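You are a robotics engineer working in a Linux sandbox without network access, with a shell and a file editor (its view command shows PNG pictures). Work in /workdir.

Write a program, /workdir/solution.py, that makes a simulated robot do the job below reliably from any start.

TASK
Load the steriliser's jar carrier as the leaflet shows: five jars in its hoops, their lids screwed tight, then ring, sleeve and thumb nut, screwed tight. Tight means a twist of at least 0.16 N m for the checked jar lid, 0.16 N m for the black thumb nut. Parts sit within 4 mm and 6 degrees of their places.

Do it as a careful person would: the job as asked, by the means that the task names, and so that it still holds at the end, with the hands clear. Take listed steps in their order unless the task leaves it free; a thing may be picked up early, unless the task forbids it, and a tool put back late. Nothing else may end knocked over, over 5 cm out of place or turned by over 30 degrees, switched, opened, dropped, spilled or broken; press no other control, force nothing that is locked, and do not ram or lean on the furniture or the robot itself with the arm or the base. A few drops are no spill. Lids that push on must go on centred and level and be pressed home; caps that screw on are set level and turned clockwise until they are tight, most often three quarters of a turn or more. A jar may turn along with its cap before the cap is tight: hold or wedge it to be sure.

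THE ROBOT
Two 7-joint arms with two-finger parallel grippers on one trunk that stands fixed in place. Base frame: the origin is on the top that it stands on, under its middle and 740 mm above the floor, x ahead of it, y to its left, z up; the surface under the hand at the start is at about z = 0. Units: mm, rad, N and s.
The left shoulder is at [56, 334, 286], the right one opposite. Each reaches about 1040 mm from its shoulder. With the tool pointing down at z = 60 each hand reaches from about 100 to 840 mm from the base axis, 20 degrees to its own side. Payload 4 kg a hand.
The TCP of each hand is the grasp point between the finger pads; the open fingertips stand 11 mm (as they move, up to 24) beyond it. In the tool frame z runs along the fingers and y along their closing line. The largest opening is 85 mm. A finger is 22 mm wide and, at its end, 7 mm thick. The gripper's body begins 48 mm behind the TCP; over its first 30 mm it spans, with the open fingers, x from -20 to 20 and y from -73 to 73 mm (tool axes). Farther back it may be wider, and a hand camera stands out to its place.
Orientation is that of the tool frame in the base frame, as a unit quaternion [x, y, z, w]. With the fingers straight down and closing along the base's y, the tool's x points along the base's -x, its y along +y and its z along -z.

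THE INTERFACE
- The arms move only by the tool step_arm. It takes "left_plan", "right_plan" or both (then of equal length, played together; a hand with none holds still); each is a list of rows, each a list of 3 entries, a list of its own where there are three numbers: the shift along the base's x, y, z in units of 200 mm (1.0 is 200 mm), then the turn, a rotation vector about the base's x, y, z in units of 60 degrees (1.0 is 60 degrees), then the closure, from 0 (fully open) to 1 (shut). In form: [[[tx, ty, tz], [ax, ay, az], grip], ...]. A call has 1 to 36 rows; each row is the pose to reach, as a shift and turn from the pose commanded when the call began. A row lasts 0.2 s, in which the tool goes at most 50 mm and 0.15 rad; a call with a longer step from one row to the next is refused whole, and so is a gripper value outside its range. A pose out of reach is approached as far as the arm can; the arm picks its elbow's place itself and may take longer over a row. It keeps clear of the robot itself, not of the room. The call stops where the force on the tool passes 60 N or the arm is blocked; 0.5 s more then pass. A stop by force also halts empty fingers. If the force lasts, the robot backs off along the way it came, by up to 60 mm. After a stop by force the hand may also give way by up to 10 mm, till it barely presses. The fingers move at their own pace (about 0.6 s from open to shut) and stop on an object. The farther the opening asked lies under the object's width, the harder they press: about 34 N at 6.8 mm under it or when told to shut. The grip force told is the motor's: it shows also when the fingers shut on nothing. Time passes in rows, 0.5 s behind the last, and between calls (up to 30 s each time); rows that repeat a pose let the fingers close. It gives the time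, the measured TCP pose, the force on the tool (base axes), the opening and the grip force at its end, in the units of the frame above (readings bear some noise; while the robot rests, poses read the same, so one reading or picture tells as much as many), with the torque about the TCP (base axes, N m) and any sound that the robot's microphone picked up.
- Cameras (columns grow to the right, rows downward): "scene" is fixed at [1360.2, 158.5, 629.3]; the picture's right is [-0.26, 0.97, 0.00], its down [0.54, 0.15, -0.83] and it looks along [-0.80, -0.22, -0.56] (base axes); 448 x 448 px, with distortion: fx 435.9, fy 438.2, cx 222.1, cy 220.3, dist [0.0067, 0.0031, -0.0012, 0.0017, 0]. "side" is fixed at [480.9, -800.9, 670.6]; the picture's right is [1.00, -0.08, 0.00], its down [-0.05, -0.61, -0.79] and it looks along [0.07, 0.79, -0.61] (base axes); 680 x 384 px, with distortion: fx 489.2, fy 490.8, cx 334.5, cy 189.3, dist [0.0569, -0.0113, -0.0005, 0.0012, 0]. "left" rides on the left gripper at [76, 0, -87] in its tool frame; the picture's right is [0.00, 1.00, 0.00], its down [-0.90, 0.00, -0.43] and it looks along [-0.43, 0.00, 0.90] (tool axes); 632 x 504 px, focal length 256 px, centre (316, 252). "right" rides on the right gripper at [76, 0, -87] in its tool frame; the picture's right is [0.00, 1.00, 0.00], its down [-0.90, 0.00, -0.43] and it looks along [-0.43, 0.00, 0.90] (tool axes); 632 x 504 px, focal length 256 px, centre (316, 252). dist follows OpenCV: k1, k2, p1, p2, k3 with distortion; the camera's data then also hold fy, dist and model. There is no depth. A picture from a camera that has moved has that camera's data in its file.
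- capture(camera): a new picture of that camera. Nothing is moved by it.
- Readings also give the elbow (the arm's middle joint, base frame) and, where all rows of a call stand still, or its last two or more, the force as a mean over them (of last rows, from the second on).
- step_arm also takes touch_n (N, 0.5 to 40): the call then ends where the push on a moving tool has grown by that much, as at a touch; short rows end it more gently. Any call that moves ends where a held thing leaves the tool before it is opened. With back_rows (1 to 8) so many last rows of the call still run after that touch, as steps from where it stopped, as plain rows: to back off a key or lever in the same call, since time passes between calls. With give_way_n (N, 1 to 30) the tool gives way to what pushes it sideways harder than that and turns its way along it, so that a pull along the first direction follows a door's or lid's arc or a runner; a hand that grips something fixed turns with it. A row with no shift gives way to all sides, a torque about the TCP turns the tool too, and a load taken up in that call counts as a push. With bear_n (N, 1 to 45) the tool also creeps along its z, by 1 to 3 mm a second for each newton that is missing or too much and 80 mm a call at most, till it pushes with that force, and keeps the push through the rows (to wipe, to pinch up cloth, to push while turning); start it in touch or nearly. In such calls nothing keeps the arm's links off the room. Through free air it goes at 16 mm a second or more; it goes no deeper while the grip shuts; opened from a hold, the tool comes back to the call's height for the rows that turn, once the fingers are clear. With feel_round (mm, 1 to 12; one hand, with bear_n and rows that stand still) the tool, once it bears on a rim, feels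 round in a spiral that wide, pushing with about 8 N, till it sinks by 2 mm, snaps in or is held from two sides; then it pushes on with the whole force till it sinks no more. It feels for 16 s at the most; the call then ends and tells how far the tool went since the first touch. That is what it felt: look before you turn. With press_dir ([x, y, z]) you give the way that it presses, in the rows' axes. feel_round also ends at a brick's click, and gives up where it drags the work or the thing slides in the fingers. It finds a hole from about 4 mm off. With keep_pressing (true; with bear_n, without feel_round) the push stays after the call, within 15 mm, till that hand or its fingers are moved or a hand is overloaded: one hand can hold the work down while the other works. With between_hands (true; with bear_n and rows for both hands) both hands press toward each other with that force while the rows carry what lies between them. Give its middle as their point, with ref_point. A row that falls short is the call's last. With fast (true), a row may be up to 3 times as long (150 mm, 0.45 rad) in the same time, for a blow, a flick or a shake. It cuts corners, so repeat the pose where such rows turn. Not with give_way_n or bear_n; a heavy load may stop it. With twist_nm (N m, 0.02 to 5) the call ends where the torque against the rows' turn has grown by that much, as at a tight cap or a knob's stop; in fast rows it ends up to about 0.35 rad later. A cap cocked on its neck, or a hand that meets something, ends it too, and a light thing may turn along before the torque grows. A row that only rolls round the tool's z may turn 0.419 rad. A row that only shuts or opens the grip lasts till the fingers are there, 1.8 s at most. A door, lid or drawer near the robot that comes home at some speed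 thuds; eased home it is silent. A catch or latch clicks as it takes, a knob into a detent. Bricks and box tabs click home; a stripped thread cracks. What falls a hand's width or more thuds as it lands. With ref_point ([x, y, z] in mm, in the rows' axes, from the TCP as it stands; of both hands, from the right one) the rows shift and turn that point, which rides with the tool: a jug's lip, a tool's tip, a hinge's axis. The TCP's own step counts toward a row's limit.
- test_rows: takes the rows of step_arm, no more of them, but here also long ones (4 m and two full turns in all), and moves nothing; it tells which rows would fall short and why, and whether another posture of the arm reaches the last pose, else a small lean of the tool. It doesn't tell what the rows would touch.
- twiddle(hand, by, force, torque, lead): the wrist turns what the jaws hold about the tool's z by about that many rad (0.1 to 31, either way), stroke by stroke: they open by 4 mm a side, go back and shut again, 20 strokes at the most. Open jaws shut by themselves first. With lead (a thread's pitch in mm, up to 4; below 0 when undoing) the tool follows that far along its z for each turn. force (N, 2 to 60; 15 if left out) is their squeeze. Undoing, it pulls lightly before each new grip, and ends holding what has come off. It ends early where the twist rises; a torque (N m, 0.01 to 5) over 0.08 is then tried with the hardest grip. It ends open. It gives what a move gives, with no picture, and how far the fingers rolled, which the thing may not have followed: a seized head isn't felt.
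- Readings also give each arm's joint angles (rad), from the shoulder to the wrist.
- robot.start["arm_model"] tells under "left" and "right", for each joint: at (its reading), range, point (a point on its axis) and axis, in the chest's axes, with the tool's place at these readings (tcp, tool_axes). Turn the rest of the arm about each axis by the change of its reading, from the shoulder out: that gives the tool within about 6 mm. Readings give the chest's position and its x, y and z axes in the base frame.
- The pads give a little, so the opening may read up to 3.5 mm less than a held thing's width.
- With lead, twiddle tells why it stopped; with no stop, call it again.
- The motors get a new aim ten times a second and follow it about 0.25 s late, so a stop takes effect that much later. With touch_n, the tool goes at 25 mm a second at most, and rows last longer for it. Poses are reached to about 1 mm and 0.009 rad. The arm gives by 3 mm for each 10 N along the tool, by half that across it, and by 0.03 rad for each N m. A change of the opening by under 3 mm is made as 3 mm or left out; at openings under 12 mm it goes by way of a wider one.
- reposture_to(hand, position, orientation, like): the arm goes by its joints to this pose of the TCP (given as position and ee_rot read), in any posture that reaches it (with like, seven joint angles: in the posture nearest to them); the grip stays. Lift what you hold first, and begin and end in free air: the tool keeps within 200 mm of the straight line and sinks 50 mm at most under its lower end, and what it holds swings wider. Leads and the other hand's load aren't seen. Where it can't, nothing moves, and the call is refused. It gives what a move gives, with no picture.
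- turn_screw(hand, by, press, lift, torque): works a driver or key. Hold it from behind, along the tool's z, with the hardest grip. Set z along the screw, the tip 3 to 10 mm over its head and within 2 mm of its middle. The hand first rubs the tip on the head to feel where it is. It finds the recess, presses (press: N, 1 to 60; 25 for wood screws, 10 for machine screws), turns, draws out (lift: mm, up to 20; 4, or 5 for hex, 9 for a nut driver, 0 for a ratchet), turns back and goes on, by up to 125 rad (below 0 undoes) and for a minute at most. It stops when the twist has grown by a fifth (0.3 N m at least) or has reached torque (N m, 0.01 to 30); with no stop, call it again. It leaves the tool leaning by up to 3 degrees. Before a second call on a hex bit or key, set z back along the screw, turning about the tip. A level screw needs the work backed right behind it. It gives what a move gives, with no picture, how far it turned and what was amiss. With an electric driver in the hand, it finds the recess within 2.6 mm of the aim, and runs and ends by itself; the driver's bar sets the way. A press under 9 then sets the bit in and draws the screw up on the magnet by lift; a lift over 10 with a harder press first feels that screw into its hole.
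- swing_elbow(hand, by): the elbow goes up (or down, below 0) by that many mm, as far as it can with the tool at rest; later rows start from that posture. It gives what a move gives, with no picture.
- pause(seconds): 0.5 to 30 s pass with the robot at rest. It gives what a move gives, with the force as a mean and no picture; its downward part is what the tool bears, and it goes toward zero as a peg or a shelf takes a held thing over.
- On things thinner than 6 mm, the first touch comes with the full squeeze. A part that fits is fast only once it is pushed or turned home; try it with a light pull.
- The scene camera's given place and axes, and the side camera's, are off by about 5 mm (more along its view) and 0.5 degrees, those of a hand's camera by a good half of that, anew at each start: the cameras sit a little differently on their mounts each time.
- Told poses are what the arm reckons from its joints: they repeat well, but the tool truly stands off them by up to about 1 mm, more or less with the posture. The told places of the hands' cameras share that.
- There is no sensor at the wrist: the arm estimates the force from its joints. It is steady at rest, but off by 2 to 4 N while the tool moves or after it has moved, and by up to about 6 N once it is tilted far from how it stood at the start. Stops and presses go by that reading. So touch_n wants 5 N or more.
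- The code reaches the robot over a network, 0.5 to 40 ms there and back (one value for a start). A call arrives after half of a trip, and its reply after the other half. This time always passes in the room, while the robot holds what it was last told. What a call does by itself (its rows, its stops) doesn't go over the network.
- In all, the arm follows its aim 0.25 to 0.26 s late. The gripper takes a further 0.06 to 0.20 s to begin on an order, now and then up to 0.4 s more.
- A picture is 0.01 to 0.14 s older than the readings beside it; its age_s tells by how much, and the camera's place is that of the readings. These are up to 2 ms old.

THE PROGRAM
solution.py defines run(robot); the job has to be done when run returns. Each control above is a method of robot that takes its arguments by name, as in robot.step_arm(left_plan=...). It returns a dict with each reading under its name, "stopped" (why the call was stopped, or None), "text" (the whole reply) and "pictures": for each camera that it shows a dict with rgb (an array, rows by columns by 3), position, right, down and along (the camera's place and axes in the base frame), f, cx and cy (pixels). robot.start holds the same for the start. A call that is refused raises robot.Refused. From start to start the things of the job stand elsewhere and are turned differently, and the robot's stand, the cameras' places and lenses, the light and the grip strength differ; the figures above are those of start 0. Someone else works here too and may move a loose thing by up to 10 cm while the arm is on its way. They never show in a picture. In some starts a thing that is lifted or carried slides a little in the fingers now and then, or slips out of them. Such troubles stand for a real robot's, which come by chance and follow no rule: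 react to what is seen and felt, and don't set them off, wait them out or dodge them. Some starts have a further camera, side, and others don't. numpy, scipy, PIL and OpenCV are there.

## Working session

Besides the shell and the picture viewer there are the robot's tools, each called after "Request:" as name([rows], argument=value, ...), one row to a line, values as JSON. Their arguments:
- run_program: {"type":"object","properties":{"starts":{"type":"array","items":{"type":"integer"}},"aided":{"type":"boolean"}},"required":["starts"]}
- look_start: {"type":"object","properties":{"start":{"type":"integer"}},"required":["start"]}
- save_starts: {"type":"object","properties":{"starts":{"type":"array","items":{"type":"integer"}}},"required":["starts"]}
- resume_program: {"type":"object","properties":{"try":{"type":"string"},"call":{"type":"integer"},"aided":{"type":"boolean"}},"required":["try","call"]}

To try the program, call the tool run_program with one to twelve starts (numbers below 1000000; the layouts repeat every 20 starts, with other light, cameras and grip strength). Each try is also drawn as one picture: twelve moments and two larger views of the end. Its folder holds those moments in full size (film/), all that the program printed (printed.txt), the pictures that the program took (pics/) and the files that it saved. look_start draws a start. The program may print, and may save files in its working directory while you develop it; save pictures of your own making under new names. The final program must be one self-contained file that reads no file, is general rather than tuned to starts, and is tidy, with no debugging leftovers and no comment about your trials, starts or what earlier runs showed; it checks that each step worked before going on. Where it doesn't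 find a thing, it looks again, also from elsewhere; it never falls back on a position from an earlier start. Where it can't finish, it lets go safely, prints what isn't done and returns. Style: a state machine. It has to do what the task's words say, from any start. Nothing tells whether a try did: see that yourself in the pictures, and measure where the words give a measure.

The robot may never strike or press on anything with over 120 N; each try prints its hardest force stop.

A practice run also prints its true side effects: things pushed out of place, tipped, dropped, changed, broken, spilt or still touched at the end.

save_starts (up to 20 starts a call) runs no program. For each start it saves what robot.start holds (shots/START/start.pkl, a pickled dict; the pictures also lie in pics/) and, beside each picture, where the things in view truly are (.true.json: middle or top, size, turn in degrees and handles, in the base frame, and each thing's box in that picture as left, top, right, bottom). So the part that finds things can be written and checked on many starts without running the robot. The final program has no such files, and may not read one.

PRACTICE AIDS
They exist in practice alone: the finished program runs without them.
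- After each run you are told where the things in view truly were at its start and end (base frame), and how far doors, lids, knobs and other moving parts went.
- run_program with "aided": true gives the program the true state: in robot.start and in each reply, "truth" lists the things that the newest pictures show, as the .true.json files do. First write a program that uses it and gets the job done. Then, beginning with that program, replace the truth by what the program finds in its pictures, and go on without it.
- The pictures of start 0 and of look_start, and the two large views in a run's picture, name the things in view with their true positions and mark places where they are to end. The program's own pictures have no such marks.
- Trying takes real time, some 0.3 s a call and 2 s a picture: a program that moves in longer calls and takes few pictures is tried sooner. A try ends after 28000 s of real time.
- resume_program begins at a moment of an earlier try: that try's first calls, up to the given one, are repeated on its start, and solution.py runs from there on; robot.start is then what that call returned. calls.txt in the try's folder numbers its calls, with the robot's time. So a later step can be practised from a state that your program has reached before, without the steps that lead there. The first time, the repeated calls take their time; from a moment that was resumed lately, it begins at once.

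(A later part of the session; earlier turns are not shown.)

```bash
cd /workdir; sed -n 300,545p src/d_find.py
```

```text
        return thing, 0.0
    give = 0.07 if thing.kind in ("lid", "nut") or thing.leaning else 0.02
    if thing.lying:
        ways = freedom(AXES * vec(3, 3, 1), [UP * 0.12, across(thing.axis)[0] * give])
    else:
        ways = freedom(AXES * vec(2.5, 2.5, 1.5), AXES[:2] * give)
    thing, _ = fit(thing, sights, ways, COARSE, 7, 80)
    thing, value = refit(thing, sights, freedom(AXES * 1.3, np.array(across(thing.axis)) * 1.3 * give))
    if thing.kind == "nut":
        thing, value = on_its_collar(world, thing, sights)
    resting, resting_value = at_rest(world, thing, sights)
    size = max(thing.radius, thing.height / 2)
    on_edge = -size - 3 < world.within_board(thing.centre) < 5
    propped = any(gap(thing.centre, centre) < size + radius + 2 for centre, radius in footprints(world, others))
    share = 0.96 if on_edge and thing.leaning and thing.kind != "lid" else 0.76 if on_edge or propped else 0.6
    if resting_value > share * value:
        thing, value = resting, resting_value
    if thing.kind == "ring":
        thing.spin = spokes_turn(thing, sights)
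    return thing, value


def footprints(world, things):
    """Middle and radius of the carrier and of these things."""
    return [(world.carrier.centre, PLATE_RADIUS)] + [(thing.centre, thing.radius) for thing in things]


def candidates(world, look, views, count, others, places):
    """Fits of parts that look like this at the likeliest of the places, each with how well it fits."""
    kind = look.split()[-1]
    centres, axes = resting_poses(world, look, places)
    sights = [(view, view.clear) for view in views]
    values = np.concatenate([agreement(look, sights, centres[i:i + 4000], axes[i:i + 4000], COARSE)
                             for i in range(0, len(centres), 4000)])
    guesses = [Thing(kind, pose[:3], pose[3:])
               for pose in peaks(np.hstack([centres, axes]), values, 0.8 * SIZES[kind][0] + 6, count)]
    if look == "lying jar":
        guesses += [Thing(kind, guess.centre + shift * guess.axis, -guess.axis) for guess in guesses
                    for shift in (-6, 6)]
    return [settle(world, guess, views, others) for guess in guesses]


def free_places(world, kind, step, others, around, reach):
    """A grid of places on and beside the board, or round a place, that nothing else takes up."""
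    half = (540, 290) if around is None else (reach, reach)
    places = np.stack(np.meshgrid(*(np.arange(-h, h, step) for h in half), [0.0]), -1).reshape(-1, 3)
    places = world.board.to_base(places + (0, 20, 0)) if around is None else places + at_height(around, 0)
    free = (world.leaflet_distance(places + UP * 10) > 0) & (places[:, 0] > 40)
    for centre, radius in footprints(world, others):
        free &= np.linalg.norm(places[:, :2] - centre[:2], axis=1) > radius + 0.5 * min(SIZES[kind])
    return places[free]


def search_parts(world, kind, views, count, others, around=None, reach=0):
    """Up to count loose parts of a kind, the surest first."""
    fits, kept = [], []
    least = {False: 0.52, True: 0.66 if around is None else 0.58}
    for look, coarser in (kind, 1.0), ("lying " + kind, 1.4):
        places = free_places(world, kind, coarser * (3 if SIZES[kind][0] < 20 else 4), others, around, reach)
        if look in EDGES and len(places) and sum(margin > 0.3 for _, margin in fits) < count:
            found = candidates(world, look, views, count + (3 if around is None else 1), others, places)
            fits = [(thing, value - least[thing.lying]) for thing, value in found] + fits
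    for thing, margin in sorted(fits, key=lambda result: -result[1]):
        if margin > 0 and all(gap(thing.centre, other.centre) > 1.3 * other.radius for other in kept):
            thing.value=margin
            kept.append(thing)
    return kept[:count]


def measure_fitted(world, thing, views):
    """Fits a part that sits in the carrier to the views, and tells how well it fits."""
    sights = sights_of(thing, views, [other for other in world.fitted()
                                      if other.kind != "ring" and gap(other.centre, thing.centre) > 12])
    if not sights:
        return thing, 0.0
    level = Thing(thing.kind, thing.centre, UP, thing.spin)
    found, value = refit(level, sights, freedom(AXES * vec(1.6, 1.6, 1.2)))
    if thing.kind == "ring":
        found.spin = spokes_turn(found, sights)
    return found, value


def skin(held):
    """Points on a held thing's top and on the side that faces the lens, from its middle, in the tool frame."""
    points = []
    for centre, axis, radius, half in held.cylinders():
        points += [circle(centre + half * axis, axis, r, int(4 * r))
                   for r in np.arange(radius + 1, max(radius - 17, 2), -1.3)]
        rim = circle(0, axis, radius, int(4 * radius))
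        rim = rim[rim @ (LENS - centre) > 1.3 * radius ** 2]
        points += [centre + z * axis + rim for z in np.arange(-half - 1, half, 1.6)]
    return np.vstack(points) - held.centre


def measure_held(held, before, now):
    """A thing between the pads, by a picture from when it was gripped and a new one, and how surely it is seen.

    It counts as slid only where that shows clearly. Glass changes with what is behind it, so its outline counts too.
    """
    points, pivot, (p, R) = skin(held), vec(0, 0.02, 0), now.tool_pose()

    def looks(view, tries, scale):
        turns = Rotation.from_rotvec(tries[:, 3:] * pivot).as_matrix()
        u, v = np.moveaxis(view.on_tool(held.centre + tries[:, None, :3] + points @ turns.transpose(0, 2, 1)), -1, 0)
        return np.dstack([sample(maps, u, v) for maps in view.edges(scale)]) * sample(view.clear, u, v)[..., None]

    def score(tries, scale=FINE):
        a, b = looks(before, np.zeros((1, 4)), scale), looks(now, tries, scale)
        likeness = (a * b).sum((1, 2)) / np.sqrt((a * a).sum() * (b * b).sum((1, 2)) + 1e-6)
        if held.kind == "jar":
            centres, axes = held.centre + tries[:, :3], Rotation.from_rotvec(tries[:, 3:] * pivot).apply(held.axis)
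            likeness += 0.4 * agreement("jar", [(now, now.clear)], p + centres @ R.T, axes @ R.T, scale)
        return likeness - 0.003 * np.abs(tries[:, 3])

    tries = [(x, 0, z, 0) for x in np.arange(-21, 22, 1.5) for z in np.arange(-12, 15, 1.5)]
    tries = np.array(tries + [(x, 0, z, turn) for x in (-3, -1.5, 0, 1.5, 3) for z in (-3, -1.5, 0, 1.5, 3)
                              for turn in (-12, -9, -6, -3, 3, 6, 9, 12)])
    starts = peaks(tries[:, [0, 2, 3]], score(tries, MEDIUM), 4, 3)
    best, value = max((climb(score, (x, 0, z, turn), (1, 0.4, 1, 1.5), 8, 48) for x, z, turn in starts),
                      key=lambda result: result[1])
    unmoved = float(score(np.zeros((1, 4)))[0])
    DBG[:]=best,value,unmoved
    if value < unmoved + 0.08:
        return held, unmoved
    turn = rot(best[3] * pivot)
    return held.moved(turn, held.centre - turn @ held.centre + best[:3]), value
DBG=[]


# ---------------------------------------------------------------- keeping the picture of the table up to date

def uppermost(world):
    return world.of("ring", True) or [world.in_slot("lid", jar.slot) or jar for jar in world.of("jar", True)]


def carriers_under_parts(world, views, hiding):
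    """The likeliest places of a carrier whose plate is mostly hidden, by the uppermost parts in it."""
    parts, old, sights = uppermost(world), world.carrier, [(view, view.beside(hiding)) for view in views]
    offsets, maps = np.arange(-208, 209, 4.0), {}
    places = old.centre + np.stack(np.meshgrid(offsets, offsets, [0.0]), -1).reshape(-1, 3)
    for kind, z in {part.kind: part.centre[2] for part in parts}.items():
        values = agreement(kind, sights, places + UP * z, np.tile(UP, (len(places), 1)), COARSE)
        maps[kind] = values.reshape(len(offsets), -1).astype(np.float32)
    tries = np.stack(np.meshgrid(*[np.arange(-140, 141, 2.0)] * 2, np.arange(-0.6, 0.61, 0.05)), -1).reshape(-1, 3)
    values = -0.05 * np.abs(tries[:, 2])
    for part in parts:
        at = tries[:, :1] + 1j * tries[:, 1:2] + np.exp(1j * tries[:, 2:]) * complex(*(part.centre - old.centre)[:2])
        values += sample(maps[part.kind], (at.real - offsets[0]) / 4, (at.imag - offsets[0]) / 4)[:, 0]
    for x, y, turn in peaks(tries, values, 20, 2):
        if parts[0].kind == "ring":
            found = measure_fitted(world, Thing("ring", parts[0].centre + (x, y, 0)), views)[0]
            yield Flat(*found.centre[:2], found.spin - world.ring_turn(parts[0]))
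        else:
            yield Flat(old.centre[0] + x, old.centre[1] + y, old.yaw + turn)


def hole_matches(world, views, hiding=()):
    """The carrier as each view shows it near where it is believed to be, and how surely."""
    matches = [match_holes(view, world.carrier, 6, 0.06, world.fitted() + list(hiding))[:2] for view in views]
    return [flat for flat, _ in matches], vec(*(sureness for _, sureness in matches))


def carrier_shows(world, views, hiding=()):
    """Whether the carrier is seen where it is believed to be, by its holes or by the uppermost parts in it."""
    if hole_matches(world, views, hiding)[1].max() > 11:
        return True
    fits = [(part, *measure_fitted(world, part, views)) for part in uppermost(world)]
    values = [value * (gap(found.centre, part.centre) < 6) for part, found, value in fits if value]
    return bool(values) and np.mean(values) > 0.28


def locate_carrier(world, views, hiding=()):
    """Finds the carrier anywhere on the table."""
    believed, guesses, tried = world.carrier, [], []
    if not world.of("ring", True):
        for carrier, _ in sorted((guess for view in views for guess in carriers_in(view, vec(480, -30, 0), 320)),
                                 key=lambda guess: -guess[1]):
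            if len(guesses) < 4 and all(gap(carrier.centre, other.centre) > 5 for other in guesses):
                guesses.append(carrier)
    if uppermost(world):
        guesses += [believed, *carriers_under_parts(world, views, hiding)]
    for carrier in guesses:
        world.move_carrier(carrier)
        sureness = (hole_matches(world, views, hiding)[1] ** 2).sum()
        tried.append((carrier, sureness * carrier_shows(world, views, hiding)))
        world.move_carrier(believed or carrier)
    carrier, sureness = max(tried, key=lambda result: result[1])
    if not sureness:
        world.carrier = believed
        raise Trouble("the carrier is not found")
    world.move_carrier(carrier)


def track_carrier(world, views, hiding=()):
    """Measures the carrier where it is believed to be."""
    if not carrier_shows(world, views, hiding):
        raise Trouble("the carrier is no longer where it was")
    flats, sureness = hole_matches(world, views, hiding)
    places, weights = [(*flat.centre[:2], flat.yaw) for flat in flats], list(np.maximum(sureness - 4.5, 0))
    for ring in world.of("ring", True):
        places.append((*measure_fitted(world, ring, views)[0].centre[:2], world.carrier.yaw))
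        weights.append(8)
    if sum(weights) > 1:
        world.move_carrier(Flat(*np.average(places, 0, weights)))


def note(world, kind, slot, found):
    """Notes what was found in a slot, or with None that it is empty."""
    thing = world.in_slot(kind, slot)
    if thing is not None and found is not None:
        thing.adopt(found)
    elif thing is not None:
        world.things.remove(thing)
    elif found is not None:
        found.slot = slot
        world.things.append(found)


def read_carrier(world, views):
    """Measures the parts in the carrier, and notes any that has got into its slot or out of it unawares."""
    for slot in range(0 if world.of("ring", True) else COUNTS["jar"]):
        (jar, as_jar), (lid, as_lid) = (measure_fitted(world, world.in_slot(kind, slot) or world.seat(kind, slot),
                                                       views) for kind in ("jar", "lid"))
        as_lid *= gap(lid.centre, world.hoop(slot)) < 7
        if as_lid > max(0.42 if world.in_slot("lid", slot) else 0.55, as_jar + 0.1):
            lid.centre[2] = np.clip(lid.foot[2], SCREWED_DOWN["lid"], SEATS["lid"]) + lid.height / 2
            note(world, "lid", slot, lid)
            note(world, "jar", slot, Thing("jar", at_height(lid.centre, SEATS["jar"] + jar.height / 2)))
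        elif as_jar > max(0.45, as_lid + 0.1) or 0 < as_jar < 0.2 and as_lid < 0.3:
            note(world, "lid", slot, None)
            note(world, "jar", slot, jar if as_jar > 0.45 else None)
    for kind, below in ("ring", "lid"), ("sleeve", "ring"), ("nut", "sleeve"):
        thing = world.in_slot(kind, 0)
        if not world.free_slots(below) and (thing is None and not world.of(kind) or kind == "ring" and thing):
            found, value = measure_fitted(world, thing or world.seat(kind, 0), views)
            if value > 0.27 and gap(found.centre, world.carrier.centre) < 3.5:
                note(world, kind, 0, found)


def find_parts(world, views):
    """Finds the parts that are not yet in the carrier."""
    known = world.fitted()
    for kind in "ring", "jar", "lid", "nut", "sleeve":
        if world.free_slots(kind):
            known += search_parts(world, kind, views, len(world.free_slots(kind)), known)
    world.things = known
```

```bash
cd /workdir; cat src/e_plan.py
```

```text
# ---------------------------------------------------------------- planning how a part is taken and carried

# Height of the grip above the part's foot, how far the fingertips pass that, and the opening on the way in.
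GRIPS = {"jar": (46, 8, 75), "lid": (6, 4, 66), "ring": (18, 4, 45), "sleeve": (26, 4, 40), "nut": (9, 4, 50),
         "post": (12, 4, 20)}
STROKE = 1.2
CLEARANCE, CARRIER_SHIFT = 7.0, 40.0
RAISES = 17, 70, 240
# How steeply the hand that holds a jar comes down and how far the hand on its lid leans away, the handiest first.
SLANTS = np.radians([(14, 0), (20, 0), (25, 0), (30, 0), (30, 10), (35, 10), (35, 0), (35, 20), (40, 10), (40, 20),
                     (40, 0), (45, 20), (45, 10), (50, 20), (50, 10)])
CLAMP_OPENING, CLAMP_RETREAT = 63.0, 100.0


def grasp_pose(world, thing, R):
    """The tool's pose, with these axes, in which the pads lie on the thing; None where there is no room."""
    level, overlap, opening = GRIPS[thing.kind]
    lean = -float(R[:, 0] @ thing.axis)
    corner = np.clip(25 * lean, -7, 7) if thing.flat else 0
    if not thing.flat:
        level += (thing.height / 2 - level) * abs(lean)
    p = thing.foot + level * thing.axis - R @ (corner, 0, fingertip(thing.grip_width) - overlap)
    for lift in np.arange(0, 3.1, 0.5):
        pose = p + lift * (thing.axis if thing.flat else UP), R
        if min(room(world, [pose], opening)[0], room(world, [pose], thing.grip_width, [thing])[0]) > 1.4:
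            return pose
    return None


def room(world, poses, opening, skip=()):
    """The gripper's distance from the nearest thing in each pose."""
    hand = hand_spheres(opening)
    points = np.array([p + hand[:, :3] @ R.T for p, R in poses])
    return (world.distance(points, skip) - hand[:, 3]).min(1)


def looking_poses(pose, side):
    """Two poses on the way to a grasp from which the thing is measured."""
    p, R = pose
    return [(p - 110 * R[:, 2] + 45 * side * R[:, 1], R), (p - 55 * R[:, 2], R)]


def turned(pose, angle, about):
    """A tool pose turned about the vertical through a place."""
    return about + rot(angle * UP) @ (pose[0] - about), rot(angle * UP) @ pose[1]


def thinned(poses, shift=28.0, turn=0.14):
    """Evenly paced poses along the same path, which start and end slowly."""
    dense = [p for a, b in zip(poses, poses[1:]) for p in between(a, b, steps_between(a, b, shift / 7, turn / 7))]
    kept = [poses[0]]
    for i, (pose, after) in enumerate(zip(dense, dense[1:])):
        ease = min(1, 0.35 + min(i, len(dense) - i) / 20)
        if steps_between(kept[-1], after, shift * ease, turn) > 1:
            kept.append(pose)
    return kept[1:] + [poses[-1]]


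class Carry:
    """The ways of taking a held thing to a goal, just above what lies between, so that a slip does no harm."""

    def __init__(self, hand, load, goal, clearance=CLEARANCE):
        self.hand, self.world, self.load, self.goal, self.clearance = hand, hand.world, load, goal, clearance
        self.reach = math.hypot(load.radius, load.height / 2) if load.lying else load.radius
        self.way = None

    def endings(self, start, held):
        """Turns about the vertical, the best first, each with the poses that set the thing down."""
        goal, kind, thing = self.goal, self.goal.kind, held.moved(start[1], start[0])
        righting = swing(thing.axis, UP if goal.tilt < 0.1 else at_height(thing.axis, 0))
        if goal.tilt > 0.1:
            turns = wrap(bearing(goal.axis) - bearing(thing.axis)) + np.pi * np.arange(-1, 2)
        elif kind == "ring" and goal.fitted:
            turns = (goal.spin - thing.spin) % FIFTH + FIFTH * np.arange(-4, 4)
        else:
            turns = np.radians(np.arange(-240, 241, 15))
        skip = [self.load, "floor"] + [t for t in self.world.fitted() if kind == "lid" and t.slot == goal.slot]
        skip += ["carrier"] * (goal.fitted and ENTRIES[kind] == POST_TOP)
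        options = []
        for turn in turns:
            R = rot(turn * UP) @ righting @ start[1]
            poses = [(goal.centre - R @ held.centre, R)]
            if goal.fitted and kind in SCREWED_DOWN:
                poses += [turned(poses[0], angle, goal.centre) for angle in (-STROKE / 2, -STROKE)]
            poses.append((poses[-1][0] - RETREAT * R[:, 2], poses[-1][1]))
            free = room(self.world, poses, goal.grip_width + 10, skip).min()
            if free > 2 and room(self.world, poses[:1], goal.grip_width, [self.load] + skip[2:])[0] > -1:
                options.append((0.4 * abs(turn) + 0.4 * max(12 - free, 0), turn, righting, poses))
        return [option[1:] for option in sorted(options, key=lambda option: option[0])]

    def path(self, start, held, turn, righting):
        """Poses from the start to just above the goal, and by how much the hand's size made them higher."""
        world, shell = self.world, held.shell()
        if self.way is None:
            self.way = world.low_way(start[0] + start[1] @ held.centre, self.goal.centre,
                                     max(self.reach, held.grip_width / 2 + 14) + 6, [self.load],
                                     self.hand.chain.shoulder)
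        along = np.r_[0, np.linalg.norm(np.diff(self.way, axis=0), axis=1).cumsum()]
        share = np.linspace(0, 1, int(max(along[-1] / 10, (abs(turn) + norm(rotvec(righting))) / 0.07)) + 2)
        axes = [rot(turn * k * UP) @ rot(rotvec(righting) * k) @ start[1] for k in np.clip(share * 1.15, 0, 1)]
        places = np.column_stack([np.interp(share * along[-1], along, w) for w in (*self.way.T, 0 * along)])
        ground = world.relief(places, self.reach + 6, [self.load])
        ground += np.where(ground > BOARD_TOP, 5, 0)
        places -= [R @ held.centre for R in axes]
        lowest = places[:, 2] = ground + self.clearance - [(shell @ R[2]).min() for R in axes]
        for _ in range(30):
            tight = room(world, list(zip(places, axes)), held.grip_width, [self.load]) < 4
            if not tight.any():
                break
            places[tight, 2] += 8
        raised = (places[:, 2] - lowest).max()
        apart = np.abs(share[:, None] - share) * max(along[-1], 40)
        places[:, 2] = (places[:, 2] - 2.5 * np.maximum(apart - 10, 0)).max(1)
        return thinned([start, (at_height(start[0], places[0, 2]), start[1]), *zip(places, axes)]), raised

    def options(self, start, held, most_raised, count):
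        """Paths that end within the arm's reach, each with the poses that follow it."""
        for turn, righting, ending in self.endings(start, held):
            if self.hand.posture_for(ending)[0] is None:
                continue
            path, raised = self.path(start, held, turn, righting)
            if raised <= most_raised:
                yield path, ending
            count -= 1
            if not count:
                return

    def posture(self, grasp, side, most_raised):
        """The posture at the first look from which the whole transfer can be made, or None."""
        for path, ending in self.options(grasp, self.load.held_from(grasp), most_raised, 4):
            posture = self.hand.posture_for(looking_poses(grasp, side) + [grasp] + path[1::2] + ending)[0]
            if posture is not None:
                return posture
        return None

    def onward(self, start, held):
        """The lowest path from a start pose that the arm can follow from its present posture, or None."""
        hand = self.hand
        for most_raised in RAISES:
            for path, ending in self.options(start, held, most_raised, 12):
                if len(hand.follow(hand.joints[None], [hand.aim, start] + path[1::2] + ending, 0)[0]):
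                    return path
        return None


class Transfer:
    """One part's way from where it is to a goal: its slot in the carrier, or a free place on the board."""

    def __init__(self, hand, thing, goal, pose, side, posture):
        self.hand, self.thing, self.goal, self.pose, self.side, self.posture = hand, thing, goal, pose, side, posture


class Clamp:
    """How two hands share a closed jar: one holds it from the side, just above its hoop, the other turns the lid.

    The fingers of both lie in the same two planes, so each takes the jar with the edge of its pads alone,
    and the steeper the holder comes down, the less the other may turn to either side.
    """

    def __init__(self, holder, way, slant, rolls):
        self.holder, self.turner, self.way, (self.rise, lean) = holder, holder.other, heading(way), slant
        self.axes = tool(way + np.pi, np.pi / 2 - self.rise) @ rot(rolls[0] * UP), tool(way, lean) @ rot(rolls[1] * UP)
        self.sweep = min(0.3, (0.215 + 0.18 * lean) / self.rise - 0.2)
        self.side = self.postures = None

    def crossing(self, lid):
        """How far the holder's wrist is on the other arm's side of the robot."""
        return -self.holding(lid, self.holder.chain.hand + 100)[0][1] * np.sign(self.holder.chain.shoulder[1])

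    def holding(self, lid, back=0.0):
        R = self.axes[0]
        corner = at_height(lid.centre, HOOP_TOP + 2.5) + (22 * math.sin(self.rise) - 5) * self.way
        return corner + 11 * np.sign(R[2, 0]) * R[:, 0] - (fingertip(2 * SIZES["jar"][0]) + back) * R[:, 2], R

    def turning(self, lid, angle=0.0, back=0.0):
        R = self.axes[1]
        tips = at_height(lid.centre, SCREWED_DOWN["lid"] + 4) - 5.5 * np.sign(R[:, 0] @ self.way) * R[:, 0]
        return turned((tips - (fingertip(lid.grip_width) + back) * R[:, 2], R), angle, lid.centre)

    def cost(self, lid):
        """Finds the postures from which both arms come in, and tells how awkward that is."""
        world, hands = self.holder.world, (self.holder, self.turner)
        skip = [lid, world.in_slot("jar", lid.slot)]
        held = [self.holding(lid, back) for back in np.linspace(RETREAT, 0, 3)]
        turns = [self.turning(lid, 0, back) for back in np.linspace(CLAMP_RETREAT, 25, 4)]
        turns += [self.turning(lid, angle) for angle in (self.sweep, 0, -self.sweep)]
        if room(world, held, CLAMP_OPENING, skip).min() < 1.5:
            return math.inf
        self.side = max((1, -1), key=lambda side: room(world, looking_poses(turns[-2], side), CLAMP_OPENING).min())
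        turns = looking_poses(turns[-2], self.side) + turns
        body = hand_spheres(CLAMP_OPENING)
        body = body[body[:, 3] > 0]
        bodies = [(p + body[:, :3] @ R.T, body[:, 3]) for p, R in (held[-1], turns[-1], turns[-2], turns[-3])]
        free = min(room(world, held, CLAMP_OPENING, skip + ["carrier"]).min(),
                   room(world, turns, CLAMP_OPENING, skip).min(), *(apart(*bodies[0], *b) - 4 for b in bodies[1:]))
        if free < 2.5:
            return math.inf
        self.postures, costs = zip(*(hand.posture_for(poses, hand.parked)
                                     for hand, poses in zip(hands, (held, turns[:2] + turns[-3:]))))
        if sum(costs) == math.inf or self.turner.link_room(self.postures[1][None], self.postures[0])[0] < 8:
            return math.inf
        arms = [hand.spheres(hand.chain.refine(q, *pose, 20)[0], CLAMP_OPENING)
                for hand, q, pose in zip(hands, self.postures, (held[-1], turns[-2]))]
        if min(apart(a[2][0], a[3], b[i][0], b[i + 1]) for a, b in (arms, arms[::-1]) for i in (0, 2)) < 30:
            return math.inf
        return sum(costs) + 1.5 * max(8 - free, 0)


def apart(centres, radii, other_centres, other_radii):
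    """The least distance between two sets of spheres."""
    return (np.linalg.norm(centres[:, None] - other_centres, axis=-1) - radii[:, None] - other_radii).min()


class Planner:
    """Chooses hand, grasp and path. What cannot be fitted straight from above is first stood on the board."""

    def __init__(self, rig):
        self.rig, self.world = rig, rig.world
        self.random, self.variety = np.random.default_rng(0), 0.0
        self.effort = 0

    def vary(self):
        """Lets chance have more say in the choices, so that what did not work is not merely repeated."""
        self.variety = min(self.variety + 1, 4)

    def plan(self, things):
        """The transfer to be made next with one of these things, or None; awkward ones are tried last."""
        things = sorted(things, key=lambda thing: gap(thing.centre, self.world.carrier.centre))
        for self.effort in range(len(RAISES)):
            for planner in self.fitting, self.standing, self.laying:
                for thing in things:
                    transfer = planner(thing)
                    if not transfer and thing.look == "lying sleeve":
                        thing.axis = -thing.axis
                        transfer = planner(thing)
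                    if transfer:
                        return transfer
        return None

    def clamp(self, lid):
        """The handiest way of holding a jar while its lid is turned, or None."""
        ways = bearing(lid.centre - self.world.carrier.centre) + np.radians(np.arange(-50, 51, 5))
        for crossed, slant in itertools.product((False, True), SLANTS):
            clamps = [Clamp(hand, way, slant, rolls) for hand in self.rig.hands for way in ways
                      for rolls in itertools.product((0, np.pi), repeat=2)]
            clamps = [clamp for clamp in clamps if (clamp.crossing(lid) > 110) == crossed]
            costs = [clamp.cost(lid) + self.variety * self.random.random() for clamp in clamps]
            if min(costs, default=math.inf) < math.inf:
                return clamps[int(np.argmin(costs))]
        return None

    def roomier_place(self, lid):
        """A free place for the carrier, close by, at which the hands could get at this lid and its jar, or None."""
        world, present = self.world, self.world.carrier
        for turn in np.radians([0, 45, -45, 90, -90, 135, -135, 180]):
            place = present.centre + CARRIER_SHIFT * heading(world.leaflet.yaw - np.pi / 2 + turn)
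            crowded = any(gap(place, t.centre) < PLATE_RADIUS + t.radius + 8 for t in world.things if not t.fitted)
            if world.within_board(place) > 90 and not crowded:
                world.move_carrier(Flat(*place[:2], present.yaw))
                clamp = self.clamp(lid)
                world.move_carrier(present)
                if clamp is not None:
                    return place
        return None

    def hands_for(self, thing):
        """The hands that may take a thing, the nearer first."""
        near, far = sorted(self.rig.hands, key=lambda hand: gap(hand.chain.shoulder, thing.centre))
        farther = gap(far.chain.shoulder, thing.centre) - gap(near.chain.shoulder, thing.centre)
        return [near, far] if farther < 230 or self.effort else [near]

    def fitting(self, thing):
        if thing.tilt > 0.07:
            return None
        goals = [self.world.seat(thing.kind, slot) for slot in self.world.free_slots(thing.kind)]
        first = self.world.leaflet.centre if thing.kind == "jar" else self.hands_for(thing)[0].chain.shoulder
        return self.transfer(thing, [0], sorted(goals, key=lambda goal: gap(goal.centre, first)), None)

    def standing(self, thing):
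        goals = [Thing(thing.kind, spot + UP * thing.height / 2) for spot in self.spots(thing)]
        leans = [45, 60, 72][:2 + self.effort] if thing.lying else [0, 15, 30, 45, 60]
        return self.transfer(thing, leans, goals, self.fitting)

    def laying(self, thing):
        """A lying thing that cannot be stood up where it is is first laid somewhere handier."""
        if not thing.lying:
            return None
        shoulder = self.hands_for(thing)[0].chain.shoulder
        goals = [Thing(thing.kind, spot + UP * thing.radius, way * np.cross(UP, spot - shoulder))
                 for spot in self.spots(thing) for way in (1, -1)]
        return self.transfer(thing, [90, 105, 120, 135] + [75, 60, 45] * thing.leaning, goals, self.standing)

    def leads_on(self, thing, goal, planner):
        """Whether the next transfer could be planned with the thing at this goal."""
        present = Thing(thing.kind, thing.centre, thing.axis, thing.spin)
        thing.adopt(goal)
        try:
            return planner(thing) is not None
        finally:
            thing.adopt(present)

    def spots(self, thing):
        """Free places on the board: the handiest for one arm, then the handiest for both."""
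        world = self.world
        local = np.stack(np.meshgrid(*(np.arange(-h, h, 10.0) for h in BOARD_HALF), [BOARD_TOP]), -1).reshape(-1, 3)
        places, inside = world.board.to_base(local), -box_distance(local[:, :2], BOARD_HALF)
        size = thing.height / 2 + 10 if thing.lying else thing.radius
        free = np.min([world.distance(places + UP * z, [thing, "floor"]) for z in (5, 40)], axis=0) - size
        cost = (np.linalg.norm(places - thing.centre, axis=1) + 5 * np.maximum(55 - free, 0)
                + 5 * np.maximum(size + 40 - inside, 0) + 2 * np.maximum(130 - world.leaflet_distance(places), 0))
        cost[(free < 14) | (inside < size + 8)] = np.inf
        reaches = [np.linalg.norm(places[:, :2] - hand.chain.shoulder[:2], axis=1) for hand in self.rig.hands]
        strain = [4 * np.maximum(np.maximum(400 - reach, reach - 640), 0) for reach in reaches]
        return [*peaks(places, -cost - np.minimum(*strain), 70, 3), *peaks(places, -cost - np.maximum(*strain), 70, 3)]

    def grasps(self, hand, thing, lean):
        """Grasps of the thing that the hand can reach, the best first."""
        if thing.tilt < 0.07:
            yaws = np.radians(np.arange(0, 360, 15))
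        else:
            yaws = bearing(thing.axis) + np.radians([0, 180, 15, -15, 165, 195] + [35, -35, 145, 215] * thing.flat)
        found, opening = [], GRIPS[thing.kind][2]
        for yaw, pitch in itertools.product(yaws, {lean, -lean}):
            R = swing(UP, thing.axis) @ tool(yaw, math.radians(pitch))
            seen_from_above = angle_between(R @ (LENS - 55 * UP), UP) < (0.9 if self.effort < 2 else 1.2)
            pose = grasp_pose(self.world, thing, R) if R[2, 2] < -0.3 and seen_from_above else None
            if pose is None or not len(hand.chain.postures(*pose)):
                continue
            for side in 1, -1:
                poses = looking_poses(pose, side)
                cost = hand.posture_for(poses + [pose])[1] if room(self.world, poses, opening).min() > 8 else math.inf
                if cost < math.inf:
                    free = room(self.world, [pose], opening, [thing, "floor"])[0]
                    cost += self.variety * self.random.random()
                    found.append((cost + 0.4 * max(14 - free, 0) + 6 * abs(R[2, 1]), pose, side))
                    break
        return [grasp[1:] for grasp in sorted(found, key=lambda grasp: grasp[0])]

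    def transfer(self, thing, leans, goals, next_planner):
        """The first workable transfer, with the least lean of the hand against the thing's axis."""
        hands, dead_ends = self.hands_for(thing), []
        carries = [Carry(hand, thing, goal) for hand in hands for goal in goals]
        for lean in leans:
            for hand in hands:
                grasps = self.grasps(hand, thing, lean)
                for carry in (carry for carry in carries if carry.hand is hand and carry.goal not in dead_ends):
                    for pose, side in grasps[:3] + grasps[3::4]:
                        posture = carry.posture(pose, side, RAISES[self.effort])
                        if posture is None:
                            continue
                        if next_planner is None or self.leads_on(thing, carry.goal, next_planner):
                            return Transfer(hand, thing, carry.goal, pose, side, posture)
                        dead_ends.append(carry.goal)
                        break
        return None
```

```bash
cd /workdir; cat src/f_job.py
```

```text
# ---------------------------------------------------------------- the job, as a state machine

# Places over the table from which each hand's camera looks round: x, y, and its heading and pitch in degrees.
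LOOKOUTS = {"right": [(430, -330, 180, 8), (590, -260, 40, 10), (470, -90, 100, 0)],
            "left": [(430, 260, 170, 8), (620, 260, -40, 12), (560, 90, -90, 0)]}
LOOKOUT_HEIGHT, INSPECTION_HEIGHT = 320.0, 215.0
# How far above its seat a part may seem to stop and yet be in its place: at once, and after it was eased in.
LEEWAY = {"jar": (13, 13), "lid": (1.3, 4), "ring": (13, 13), "sleeve": (13, 13), "nut": (4.5, 6)}
LID_TWIST, NUT_TWIST = 0.18, 0.25
MOST_TROUBLES, MOST_SEARCHES, MOST_TRANSFERS = 30, 4, 70


class Job:
    """Each state is a method that does one step, checks it and returns the next state."""

    def __init__(self, robot):
        self.world = World()
        self.rig = Rig(robot, self.world)
        self.planner = Planner(self.rig)
        self.hand = self.rig.hands[1]
        self.inspector = self.transfer = self.gripped = self.clamp = self.thing = self.doubt = None
        self.calibrated = self.shifted = False
        self.troubles = self.searches = self.transfers = 0
        self.random = np.random.default_rng(0)

    def run(self):
        state = self.start
        while state is not None:
            try:
                state = state()
            except Exception as trouble:
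                print("%s: %s" % (state.__name__, trouble))
                self.troubles += 1
                self.planner.vary()
                state = self.recover if self.troubles < MOST_TROUBLES else self.leave

    # ------------------------------------------------------------ moves that several states share

    def use(self, hand):
        hand.other.park()
        self.hand = hand

    def views_of(self, place, height):
        """Two pictures of a place from above, taken side by side."""
        hand, options = self.hand, []
        out = np.cross(at_height(place, 0) - at_height(hand.chain.shoulder, 0), UP)
        for pitch in 0, 0.3, -0.4, 0.6, 0.85:
            for yaw in np.radians(np.arange(0, 360, 20)):
                R = rot(unit(out) * pitch) @ tool(yaw)
                middle = at_height(place, 0) + R[:, 2] * height / R[2, 2] - 25 * R[:, 0]
                poses = sorted(((middle + side * R[:, 1], R) for side in (-42, 42)),
                               key=lambda pose: norm(pose[0] - hand.pose[0]))
                if room(self.world, poses, hand.opening).min() > 12:
                    options.append((hand.posture_for(poses)[1] + self.planner.variety * self.random.random(), poses))
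            cost, poses = min(options, key=lambda option: option[0], default=(math.inf, None))
            if cost < math.inf:
                hand.go(poses)
                first = hand.look()
                hand.line(*poses[1])
                return [first, hand.look()]
        raise Trouble("the %s hand cannot get a view of (%.0f, %.0f)" % (hand.side, *place[:2]))

    def hover_over(self, thing, opening, low, sweep):
        """Brings the empty hand above a fitted part, from where it can go down to low and turn by sweep."""
        hand, top = self.hand, thing.top[2] + fingertip(opening) + 12
        skip = [t for t in self.world.fitted() if t.slot == thing.slot and gap(t.centre, thing.centre) < 10]
        skip += ["carrier"] * (ENTRIES[thing.kind] == POST_TOP)
        options = []
        for hand in hand, hand.other:
            for yaw in np.radians(np.arange(0, 360, 10)):
                poses = [(at_height(thing.centre, z), tool(yaw + turn))
                         for z, turn in ((top, 0), (low, 0), (low, sweep / 2), (low, sweep))]
                free = room(self.world, poses, opening, skip).min()
                if free > 2:
                    options.append((hand.posture_for(poses)[1] + 0.4 * max(12 - free, 0), poses))
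            cost, poses = min(options, key=lambda option: option[0], default=(math.inf, None))
            if cost < math.inf:
                self.use(hand)
                hand.set_opening(opening)
                hand.go(poses)
                return
        raise Trouble("no hand can reach the fitted %s" % thing.kind)

    def take_hold(self, thing, sweep):
        """Grips a fitted part from above so that it can be turned by sweep."""
        low = thing.foot[2] + GRIPS[thing.kind][0] - GRIPS[thing.kind][1] + fingertip(thing.grip_width)
        self.hover_over(thing, thing.grip_width + 12, low, sweep)
        self.hand.reach((at_height(thing.centre, low), self.hand.aim[1]))
        self.hand.grip(thing)

    def is_down(self, thing, opening, allowed):
        """Feels with the fingertips whether the top of a screwed part is as low as it should be."""
        hand, down = self.hand, SCREWED_DOWN[thing.kind] + thing.height + fingertip(opening)
        above = at_height(thing.centre, down + SEATS[thing.kind] - SCREWED_DOWN[thing.kind] + 7)
        hand.line(above, twist_nm=2)
        hand.set_opening(opening)
        touched = hand.line(at_height(above, down - 6), pace=3, touch_n=6)
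        height = hand.pose[0][2] - down
        hand.line(above, twist_nm=2)
        if not touched or height < -1.3:
            raise Trouble("the fingertips do not find the %s" % thing.kind)
        return height < allowed

    # ------------------------------------------------------------ finding things

    def start(self):
        for hand in self.rig.hands:
            hand.line(at_height(hand.pose[0], max(hand.pose[0][2], LOOKOUT_HEIGHT)))
        return self.survey

    def survey(self):
        """Looks over the whole table with both hands' cameras and finds everything anew."""
        world, views = self.world, []
        if self.doubt is not None:
            views += self.views_of(self.doubt, INSPECTION_HEIGHT + 25)
        for hand in self.hand, self.hand.other:
            self.use(hand)
            for x, y, yaw, pitch in LOOKOUTS[hand.side]:
                shift = self.random.uniform(-1, 1, 3) * min(self.searches + self.troubles, 2)
                pose = (vec(x + 30 * shift[0], y + 30 * shift[1], LOOKOUT_HEIGHT),
                        tool(math.radians(yaw + 15 * shift[2]), math.radians(pitch)))
                if hand.posture_for([pose])[0] is not None:
                    hand.go([pose])
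                    views.append(hand.look())
        locate_carrier(world, views)
        if self.calibrated:
            views += self.look_into_carrier()
        else:
            self.calibrate(views)
        find_parts(world, views)
        self.doubt = None
        self.searches += 1
        return self.choose

    def calibrate(self, views):
        """Corrects both cameras' mounts on the carrier's plate, and finds the board and the leaflet."""
        world = self.world
        own = {hand: [view for view in views if view.mount is hand.mount] for hand in self.rig.hands}
        find_furniture(world, views)
        for hand in self.hand, self.hand.other:
            self.use(hand)
            out = bearing(world.carrier.centre - hand.chain.shoulder)
            for turn, back in (60, 20), (180, -10), (300, 50):
                yaw = out + math.radians(turn)
                pose = at_height(world.carrier.centre - back * heading(yaw), INSPECTION_HEIGHT), tool(yaw)
                if room(world, [pose], hand.opening)[0] > 12 and hand.posture_for([pose])[0] is not None:
                    hand.go([pose])
                    own[hand].append(hand.look())
            track_carrier(world, own[hand][-2:])
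            world.move_carrier(calibrate(own[hand], world.carrier))
        find_furniture(world, views)
        self.calibrated = True

    def look_into_carrier(self):
        """Measures the carrier and all that is in it with the working hand's camera."""
        self.inspector = None
        views = self.views_of(self.world.carrier.centre, INSPECTION_HEIGHT)
        track_carrier(self.world, views)
        read_carrier(self.world, views)
        self.inspector = self.hand
        return views

    def inspect(self):
        self.look_into_carrier()
        return self.choose

    # ------------------------------------------------------------ what comes next

    def choose(self):
        world = self.world
        for thing in world.fitted():
            self.thing, step = thing, None
            if thing.kind == "lid" and not thing.screwed:
                step = self.screw_lid
            elif thing.kind == "lid" and not thing.tight and not world.free_slots("lid"):
                step = self.hold_jar
            elif thing.kind == "ring" and abs(world.ring_turn(thing)) > 0.045 and not world.of("sleeve", True):
                step = self.turn_ring
            elif thing.kind == "nut" and not thing.tight:
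                step = self.screw_nut
            if step is not None:
                return step if self.inspector else self.inspect
        kind = next((kind for kind in COUNTS if world.free_slots(kind)), None)
        if kind is None:
            return self.leave if self.inspector else self.inspect
        if len(world.things) < sum(COUNTS.values()) and self.searches < 2:
            return self.survey
        self.transfer = self.planner.plan(world.of(kind, False))
        if self.transfer is None:
            return self.survey if self.searches < MOST_SEARCHES else self.leave
        self.use(self.transfer.hand)
        if self.transfer.goal.fitted and self.inspector is not self.hand:
            return self.inspect
        self.transfers += 1
        return self.fetch if self.transfers < MOST_TRANSFERS else self.leave

    # ------------------------------------------------------------ taking, carrying and setting down

    def fetch(self):
        """Looks at the part from close by, and takes it."""
        world, hand, transfer = self.world, self.hand, self.transfer
        thing = self.thing = transfer.thing
        others, views = [t for t in world.things if t is not thing], []
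        hand.set_opening(GRIPS[thing.kind][2])
        hand.travel(transfer.posture)
        for pose in looking_poses(transfer.pose, transfer.side):
            if views:
                hand.line(*pose)
            views.append(hand.look())
            found = search_parts(world, thing.kind, views, 1, others, thing.centre, 14)
            if not found or not all(plain_in(view, found[0], others) for view in views):
                world.things.remove(thing)
                raise Trouble("the %s is no longer where it was" % thing.kind)
        found = found[0]
        if found.look == "lying sleeve" and found.axis @ thing.axis < 0:
            found.axis = -found.axis
        R = swing(thing.axis, found.axis) @ transfer.pose[1]
        as_planned = angle_between(thing.axis, found.axis) < (0.07 if transfer.goal.fitted else 0.5)
        thing.adopt(found)
        pose = grasp_pose(world, thing, R) if as_planned else None
        if pose is None or Carry(hand, thing, transfer.goal).onward(pose, thing.held_from(pose)) is None:
            self.planner.vary()
            return self.choose
        hand.line(pose[0] - 26 * R[:, 2], R)
        hand.reach(pose)
        hand.grip(thing)
        hand.take(thing)
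        self.gripped = hand.held, hand.look() if transfer.goal.fitted else None
        return self.carry

    def carry(self):
        self.carry_to(self.transfer.goal)
        return self.insert if self.transfer.goal.fitted else self.set_down

    def carry_to(self, goal, clearance=CLEARANCE):
        hand = self.hand
        path = Carry(hand, hand.load, goal, clearance).onward(hand.aim, hand.held)
        if path is None:
            raise Trouble("there is no way to carry the %s" % goal.kind)
        hand.trace(path)

    def check_load(self, view):
        """Measures how the part lies in the fingers now."""
        hand = self.hand
        hand.held, value = measure_held(*self.gripped, view)
        carried = hand.carried
        if value < 0.1 or not hand.grips(carried):
            raise Trouble("the %s is not seen in the fingers" % carried.kind)
        if carried.kind == "ring":
            carried.spin = spokes_turn(carried, [(view, view.clear)])
            hand.held = carried.held_from(hand.pose)
        return carried

    def carrier_is_there(self, view):
        """Whether the carrier still stands under the held part; if it is seen to have moved, it is found anew."""
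        world, hand, before = self.world, self.hand, self.world.carrier
        if carrier_shows(world, [view], [hand.carried]):
            return True
        hand.line(hand.aim[0] + UP * 60)
        views = [hand.look()]
        locate_carrier(world, views, [hand.carried])
        track_carrier(world, views, [hand.carried])
        if gap(world.carrier.centre, before.centre) > 3 or abs(world.carrier.yaw - before.yaw) > 0.04:
            return False
        world.move_carrier(before)
        return True

    def ease_in(self, goal, z):
        """Gets the held part off a rim by a light push, or else by feeling round; tells whether it is down at last."""
        hand, (at_once, at_last) = self.hand, LEEWAY[goal.kind]
        for means in {"dwell": 7}, {"dwell": 2, "feel_round": 4}:
            if hand.pose[0][2] > z + at_once:
                hand.push(**means)
            if hand.pose[0][2] > z + at_once:
                hand.lower(z - 9)
        if goal.kind == "lid":
            hand.held = measure_held(*self.gripped, hand.look())[0]
        return -7 < hand.carried.foot[2] - goal.foot[2] < at_last

    def set_down(self):
        """Lowers the part until the table or the board bears it, and lets go."""
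        hand, thing = self.hand, self.hand.load
        drop = hand.carried.shell()[:, 2].min() - self.world.floor(hand.carried.centre)
        hand.lower(hand.aim[0][2] - drop - 18)
        thing.adopt(hand.carried)
        if not thing.lying:
            thing.adopt(Thing(thing.kind, at_height(thing.centre, self.world.floor(thing.centre) + thing.height / 2),
                              UP, thing.spin))
        hand.let_go()
        return self.choose

    def insert(self):
        """Sets the part in its hoop, on its jar or on the post."""
        hand, thing, goal, view = self.hand, self.hand.load, self.transfer.goal, self.hand.look()
        carried = self.check_load(view)
        if not self.carrier_is_there(view):
            self.transfer.goal = self.world.seat(thing.kind, goal.slot)
            return self.carry
        if carried.tilt > 0.12 or thing.kind in SCREWED_DOWN and hand.held is not self.gripped[0]:
            raise Trouble("the %s has shifted in the fingers" % thing.kind)
        R = swing(carried.axis, UP) @ hand.pose[1]
        if thing.kind == "ring":
            R = rot(-self.world.ring_turn(carried) * UP) @ R
        p = goal.centre - R @ hand.held.centre
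        above = at_height(p, max(hand.aim[0][2], p[2] + ENTRIES[thing.kind] + 7 - goal.foot[2]))
        hand.line(above, R)
        hand.lower(p[2] - 9)
        plainly = -3 < hand.pose[0][2] - p[2] < LEEWAY[thing.kind][0]
        if not plainly and not self.ease_in(goal, p[2]):
            hand.line(at_height(hand.aim[0], above[2]), twist_nm=2)
            raise Trouble("the %s does not go down in its place" % thing.kind)
        thing.adopt(goal)
        thing.slot, hand.load, self.searches = goal.slot, None, 1
        if thing.kind in SCREWED_DOWN and plainly:
            return self.screw_lid if thing.kind == "lid" else self.screw_nut
        hand.let_go()
        return self.inspect

    # ------------------------------------------------------------ screwing

    def screw_lid(self):
        """Turns the lid down in strokes, with a light push, until the jar turns along."""
        lid = self.thing
        if not self.hand.grips(lid):
            self.take_hold(lid, -STROKE)
        hand = self.hand
        yaw, level = bearing(-hand.aim[1][:, 0]), SEATS["lid"] + 2 + fingertip(lid.grip_width)
        for stroke in range(4):
            z = level - min(0.9 * stroke, SEATS["lid"] - SCREWED_DOWN["lid"])
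            if stroke or abs(hand.pose[0][2] - z) > 3:
                hand.set_opening(lid.grip_width + 8)
                hand.line(at_height(lid.centre, z), tool(bearing(-hand.aim[1][:, 0])), twist_nm=2)
                hand.line(R=tool(yaw), turn=0.4)
                hand.grip(lid)
            hand.line(at_height(lid.centre, z - 3), twist_nm=2)
            hand.line(at_height(lid.centre, z - 3.9), tool(yaw - STROKE), twist_nm=0.6)
        hand.set_opening(lid.grip_width + 8)
        lid.screwed = self.is_down(lid, 32, 1.7)
        if not lid.screwed:
            return self.back_off
        lid.centre[2] = SCREWED_DOWN["lid"] + lid.height / 2
        return self.inspect

    def back_off(self):
        """Turns a lid or the nut that has not gone down backwards a little, so that its thread can take anew."""
        thing = self.thing
        self.take_hold(thing, STROKE)
        self.hand.line(R=rot(STROKE * UP) @ self.hand.aim[1], twist_nm=1)
        self.hand.let_go()
        self.transfers += 4
        return self.inspect if self.transfers < MOST_TRANSFERS else self.leave

    def hold_jar(self):
        """Measures a lid with one hand's camera, and takes hold of its jar from the side with the other hand."""
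        lid = self.thing
        clamp = self.clamp = self.planner.clamp(lid)
        if clamp is None:
            return self.shift_carrier
        self.use(clamp.holder)
        for self.hand, posture in zip((clamp.holder, clamp.turner), clamp.postures):
            self.hand.set_opening(CLAMP_OPENING)
            self.hand.travel(posture)
        views = [self.hand.look()]
        self.hand.line(*looking_poses(clamp.turning(lid), clamp.side)[1])
        found, value = measure_fitted(self.world, lid, views + [self.hand.look()])
        if value < 0.35 or gap(found.centre, lid.centre) > 7:
            raise Trouble("a lid is no longer where it was")
        jar = self.world.in_slot("jar", lid.slot)
        lid.centre[:2] = jar.centre[:2] = found.centre[:2]
        clamp.holder.line(*clamp.holding(lid, RETREAT - 8))
        clamp.holder.reach(clamp.holding(lid))
        clamp.holder.grip(jar)
        return self.tighten_lid

    def shift_carrier(self):
        """Draws the carrier a little by its post, once at most, where there is no room for the hands at a jar."""
        world = self.world
        place = None if self.shifted else self.planner.roomier_place(self.thing)
        if place is None:
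            raise Trouble("the hands cannot get at a jar and its lid together")
        self.take_hold(Thing("post", at_height(world.carrier.centre, POST_TOP - SIZES["post"][1] / 2)), 0)
        self.shifted = True
        self.hand.line(at_height(place, self.hand.aim[0][2]), pace=4, twist_nm=2)
        world.move_carrier(Flat(*self.hand.pose[0][:2], world.carrier.yaw))
        self.hand.let_go()
        return self.inspect

    def tighten_lid(self):
        """Turns the lid of the held jar in short strokes, until it has stood firm through several in a row."""
        lid, clamp, firm = self.thing, self.clamp, 0
        holder, turner = clamp.holder, clamp.turner
        turner.line(*clamp.turning(lid, 0, 22))
        turner.reach(clamp.turning(lid))
        for _ in range(int(1.3 / clamp.sweep) + 2):
            turner.line(*clamp.turning(lid, clamp.sweep), twist_nm=0.5)
            turner.grip(lid)
            stroke = [clamp.turning(lid, angle) for angle in np.arange(-clamp.sweep, clamp.sweep, 0.05)[::-1]]
            stopped = turner.trace(stroke, twist_nm=0.5)
            twist = turner.twist_about(lid.centre) - holder.twist_about(lid.centre)
            turner.set_opening(CLAMP_OPENING - 3)
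            twist -= turner.twist_about(lid.centre) - holder.twist_about(lid.centre)
            firm = firm + 1 if stopped or twist / 2 > LID_TWIST else 0
            if firm >= max(2, 0.29 / clamp.sweep):
                lid.tight = True
                break
        else:
            lid.screwed = False
            raise Trouble("a lid does not get tight")
        turner.let_go(CLAMP_RETREAT)
        holder.set_opening(CLAMP_OPENING)
        holder.let_go()
        return self.choose if any(not lid.tight for lid in self.world.of("lid")) else self.inspect

    def turn_ring(self):
        """Turns the ring on the post until its spokes point at the lids."""
        ring = self.thing
        turn = -self.world.ring_turn(ring)
        self.take_hold(ring, turn)
        self.hand.line(R=rot(turn * UP) @ self.hand.aim[1], turn=0.05, twist_nm=1)
        self.hand.let_go()
        self.transfers += 1
        return self.inspect if self.transfers < MOST_TRANSFERS else self.leave

    def screw_nut(self):
        """Runs the nut down the post until the twist rises, and tries that once more."""
        nut = self.thing
        if not self.hand.grips(nut):
            self.take_hold(nut, -STROKE)
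        hand, stops = self.hand, 0
        for _ in range(8):
            reply = self.rig.call("twiddle", hand=hand.side, by=20, lead=1.5, torque=NUT_TWIST, force=15)
            hand.aim, hand.asked = hand.pose, hand.opening
            stops = stops + 1 if "torque asked for" in (reply["stopped"] or "") else 0
            if stops == 2:
                break
        else:
            raise Trouble("the nut does not get tight")
        nut.tight = self.is_down(nut, 19, 3)
        if not nut.tight:
            return self.back_off
        nut.centre[2] = SCREWED_DOWN["nut"] + nut.height / 2
        hand.let_go()
        return self.inspect

    # ------------------------------------------------------------ when something went wrong, and at the end

    def recover(self):
        """Puts down what the hand still holds, draws back, and has everything looked at again."""
        hand = self.hand
        self.doubt = None if self.world.board is None else hand.pose[0] + 20 * hand.pose[1][:, 2]
        self.draw_back()
        self.searches = min(self.searches, 1)
        return self.survey

    def draw_back(self):
        """Frees both hands and takes them out from between the things."""
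        for hand in self.hand, self.hand.other:
            hand.aim = hand.pose
            if hand.load is not None and hand.presses:
                self.put_down()
            if hand.load is not None:
                self.world.things.remove(hand.load)
                hand.load = None
            if room(self.world, [hand.pose], hand.opening)[0] < 25:
                hand.let_go()

    def put_down(self):
        """Sets the held part down where it was taken from, or else on another free place."""
        hand, thing = self.hand, self.hand.load
        if not hand.grips(thing):
            hand.take_by_its_end()
        spots = self.planner.spots(thing)
        if thing.tilt < 0.07:
            spots.insert(0, thing.foot)
        elif not hand.carried.tilt < 0.3 and self.world.relief(hand.carried.centre, 45, [thing]) <= BOARD_TOP:
            spots = []
        for spot in spots:
            try:
                self.carry_to(Thing(thing.kind, spot + UP * thing.height / 2), CLEARANCE + 12)
                break
            except Trouble:
                if not hand.presses:
                    break
        if hand.presses:
            self.set_down()
        self.doubt = hand.pose[0]

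    def leave(self):
        """Takes both hands clear, and tells what is not done."""
        try:
            self.draw_back()
            for hand in self.hand, self.hand.other:
                hand.park()
        except Exception as trouble:
            print("leave: %s" % trouble)
        left = ["%d %s not fitted" % (len(self.world.free_slots(kind)), kind)
                for kind in COUNTS if self.world.free_slots(kind)]
        left += ["%s not tight" % t.kind for t in self.world.fitted() if t.kind in SCREWED_DOWN and not t.tight]
        print("Not done: " + ", ".join(left) if left else "The carrier is loaded.")
        return None


def run(robot):
    Job(robot).run()
```

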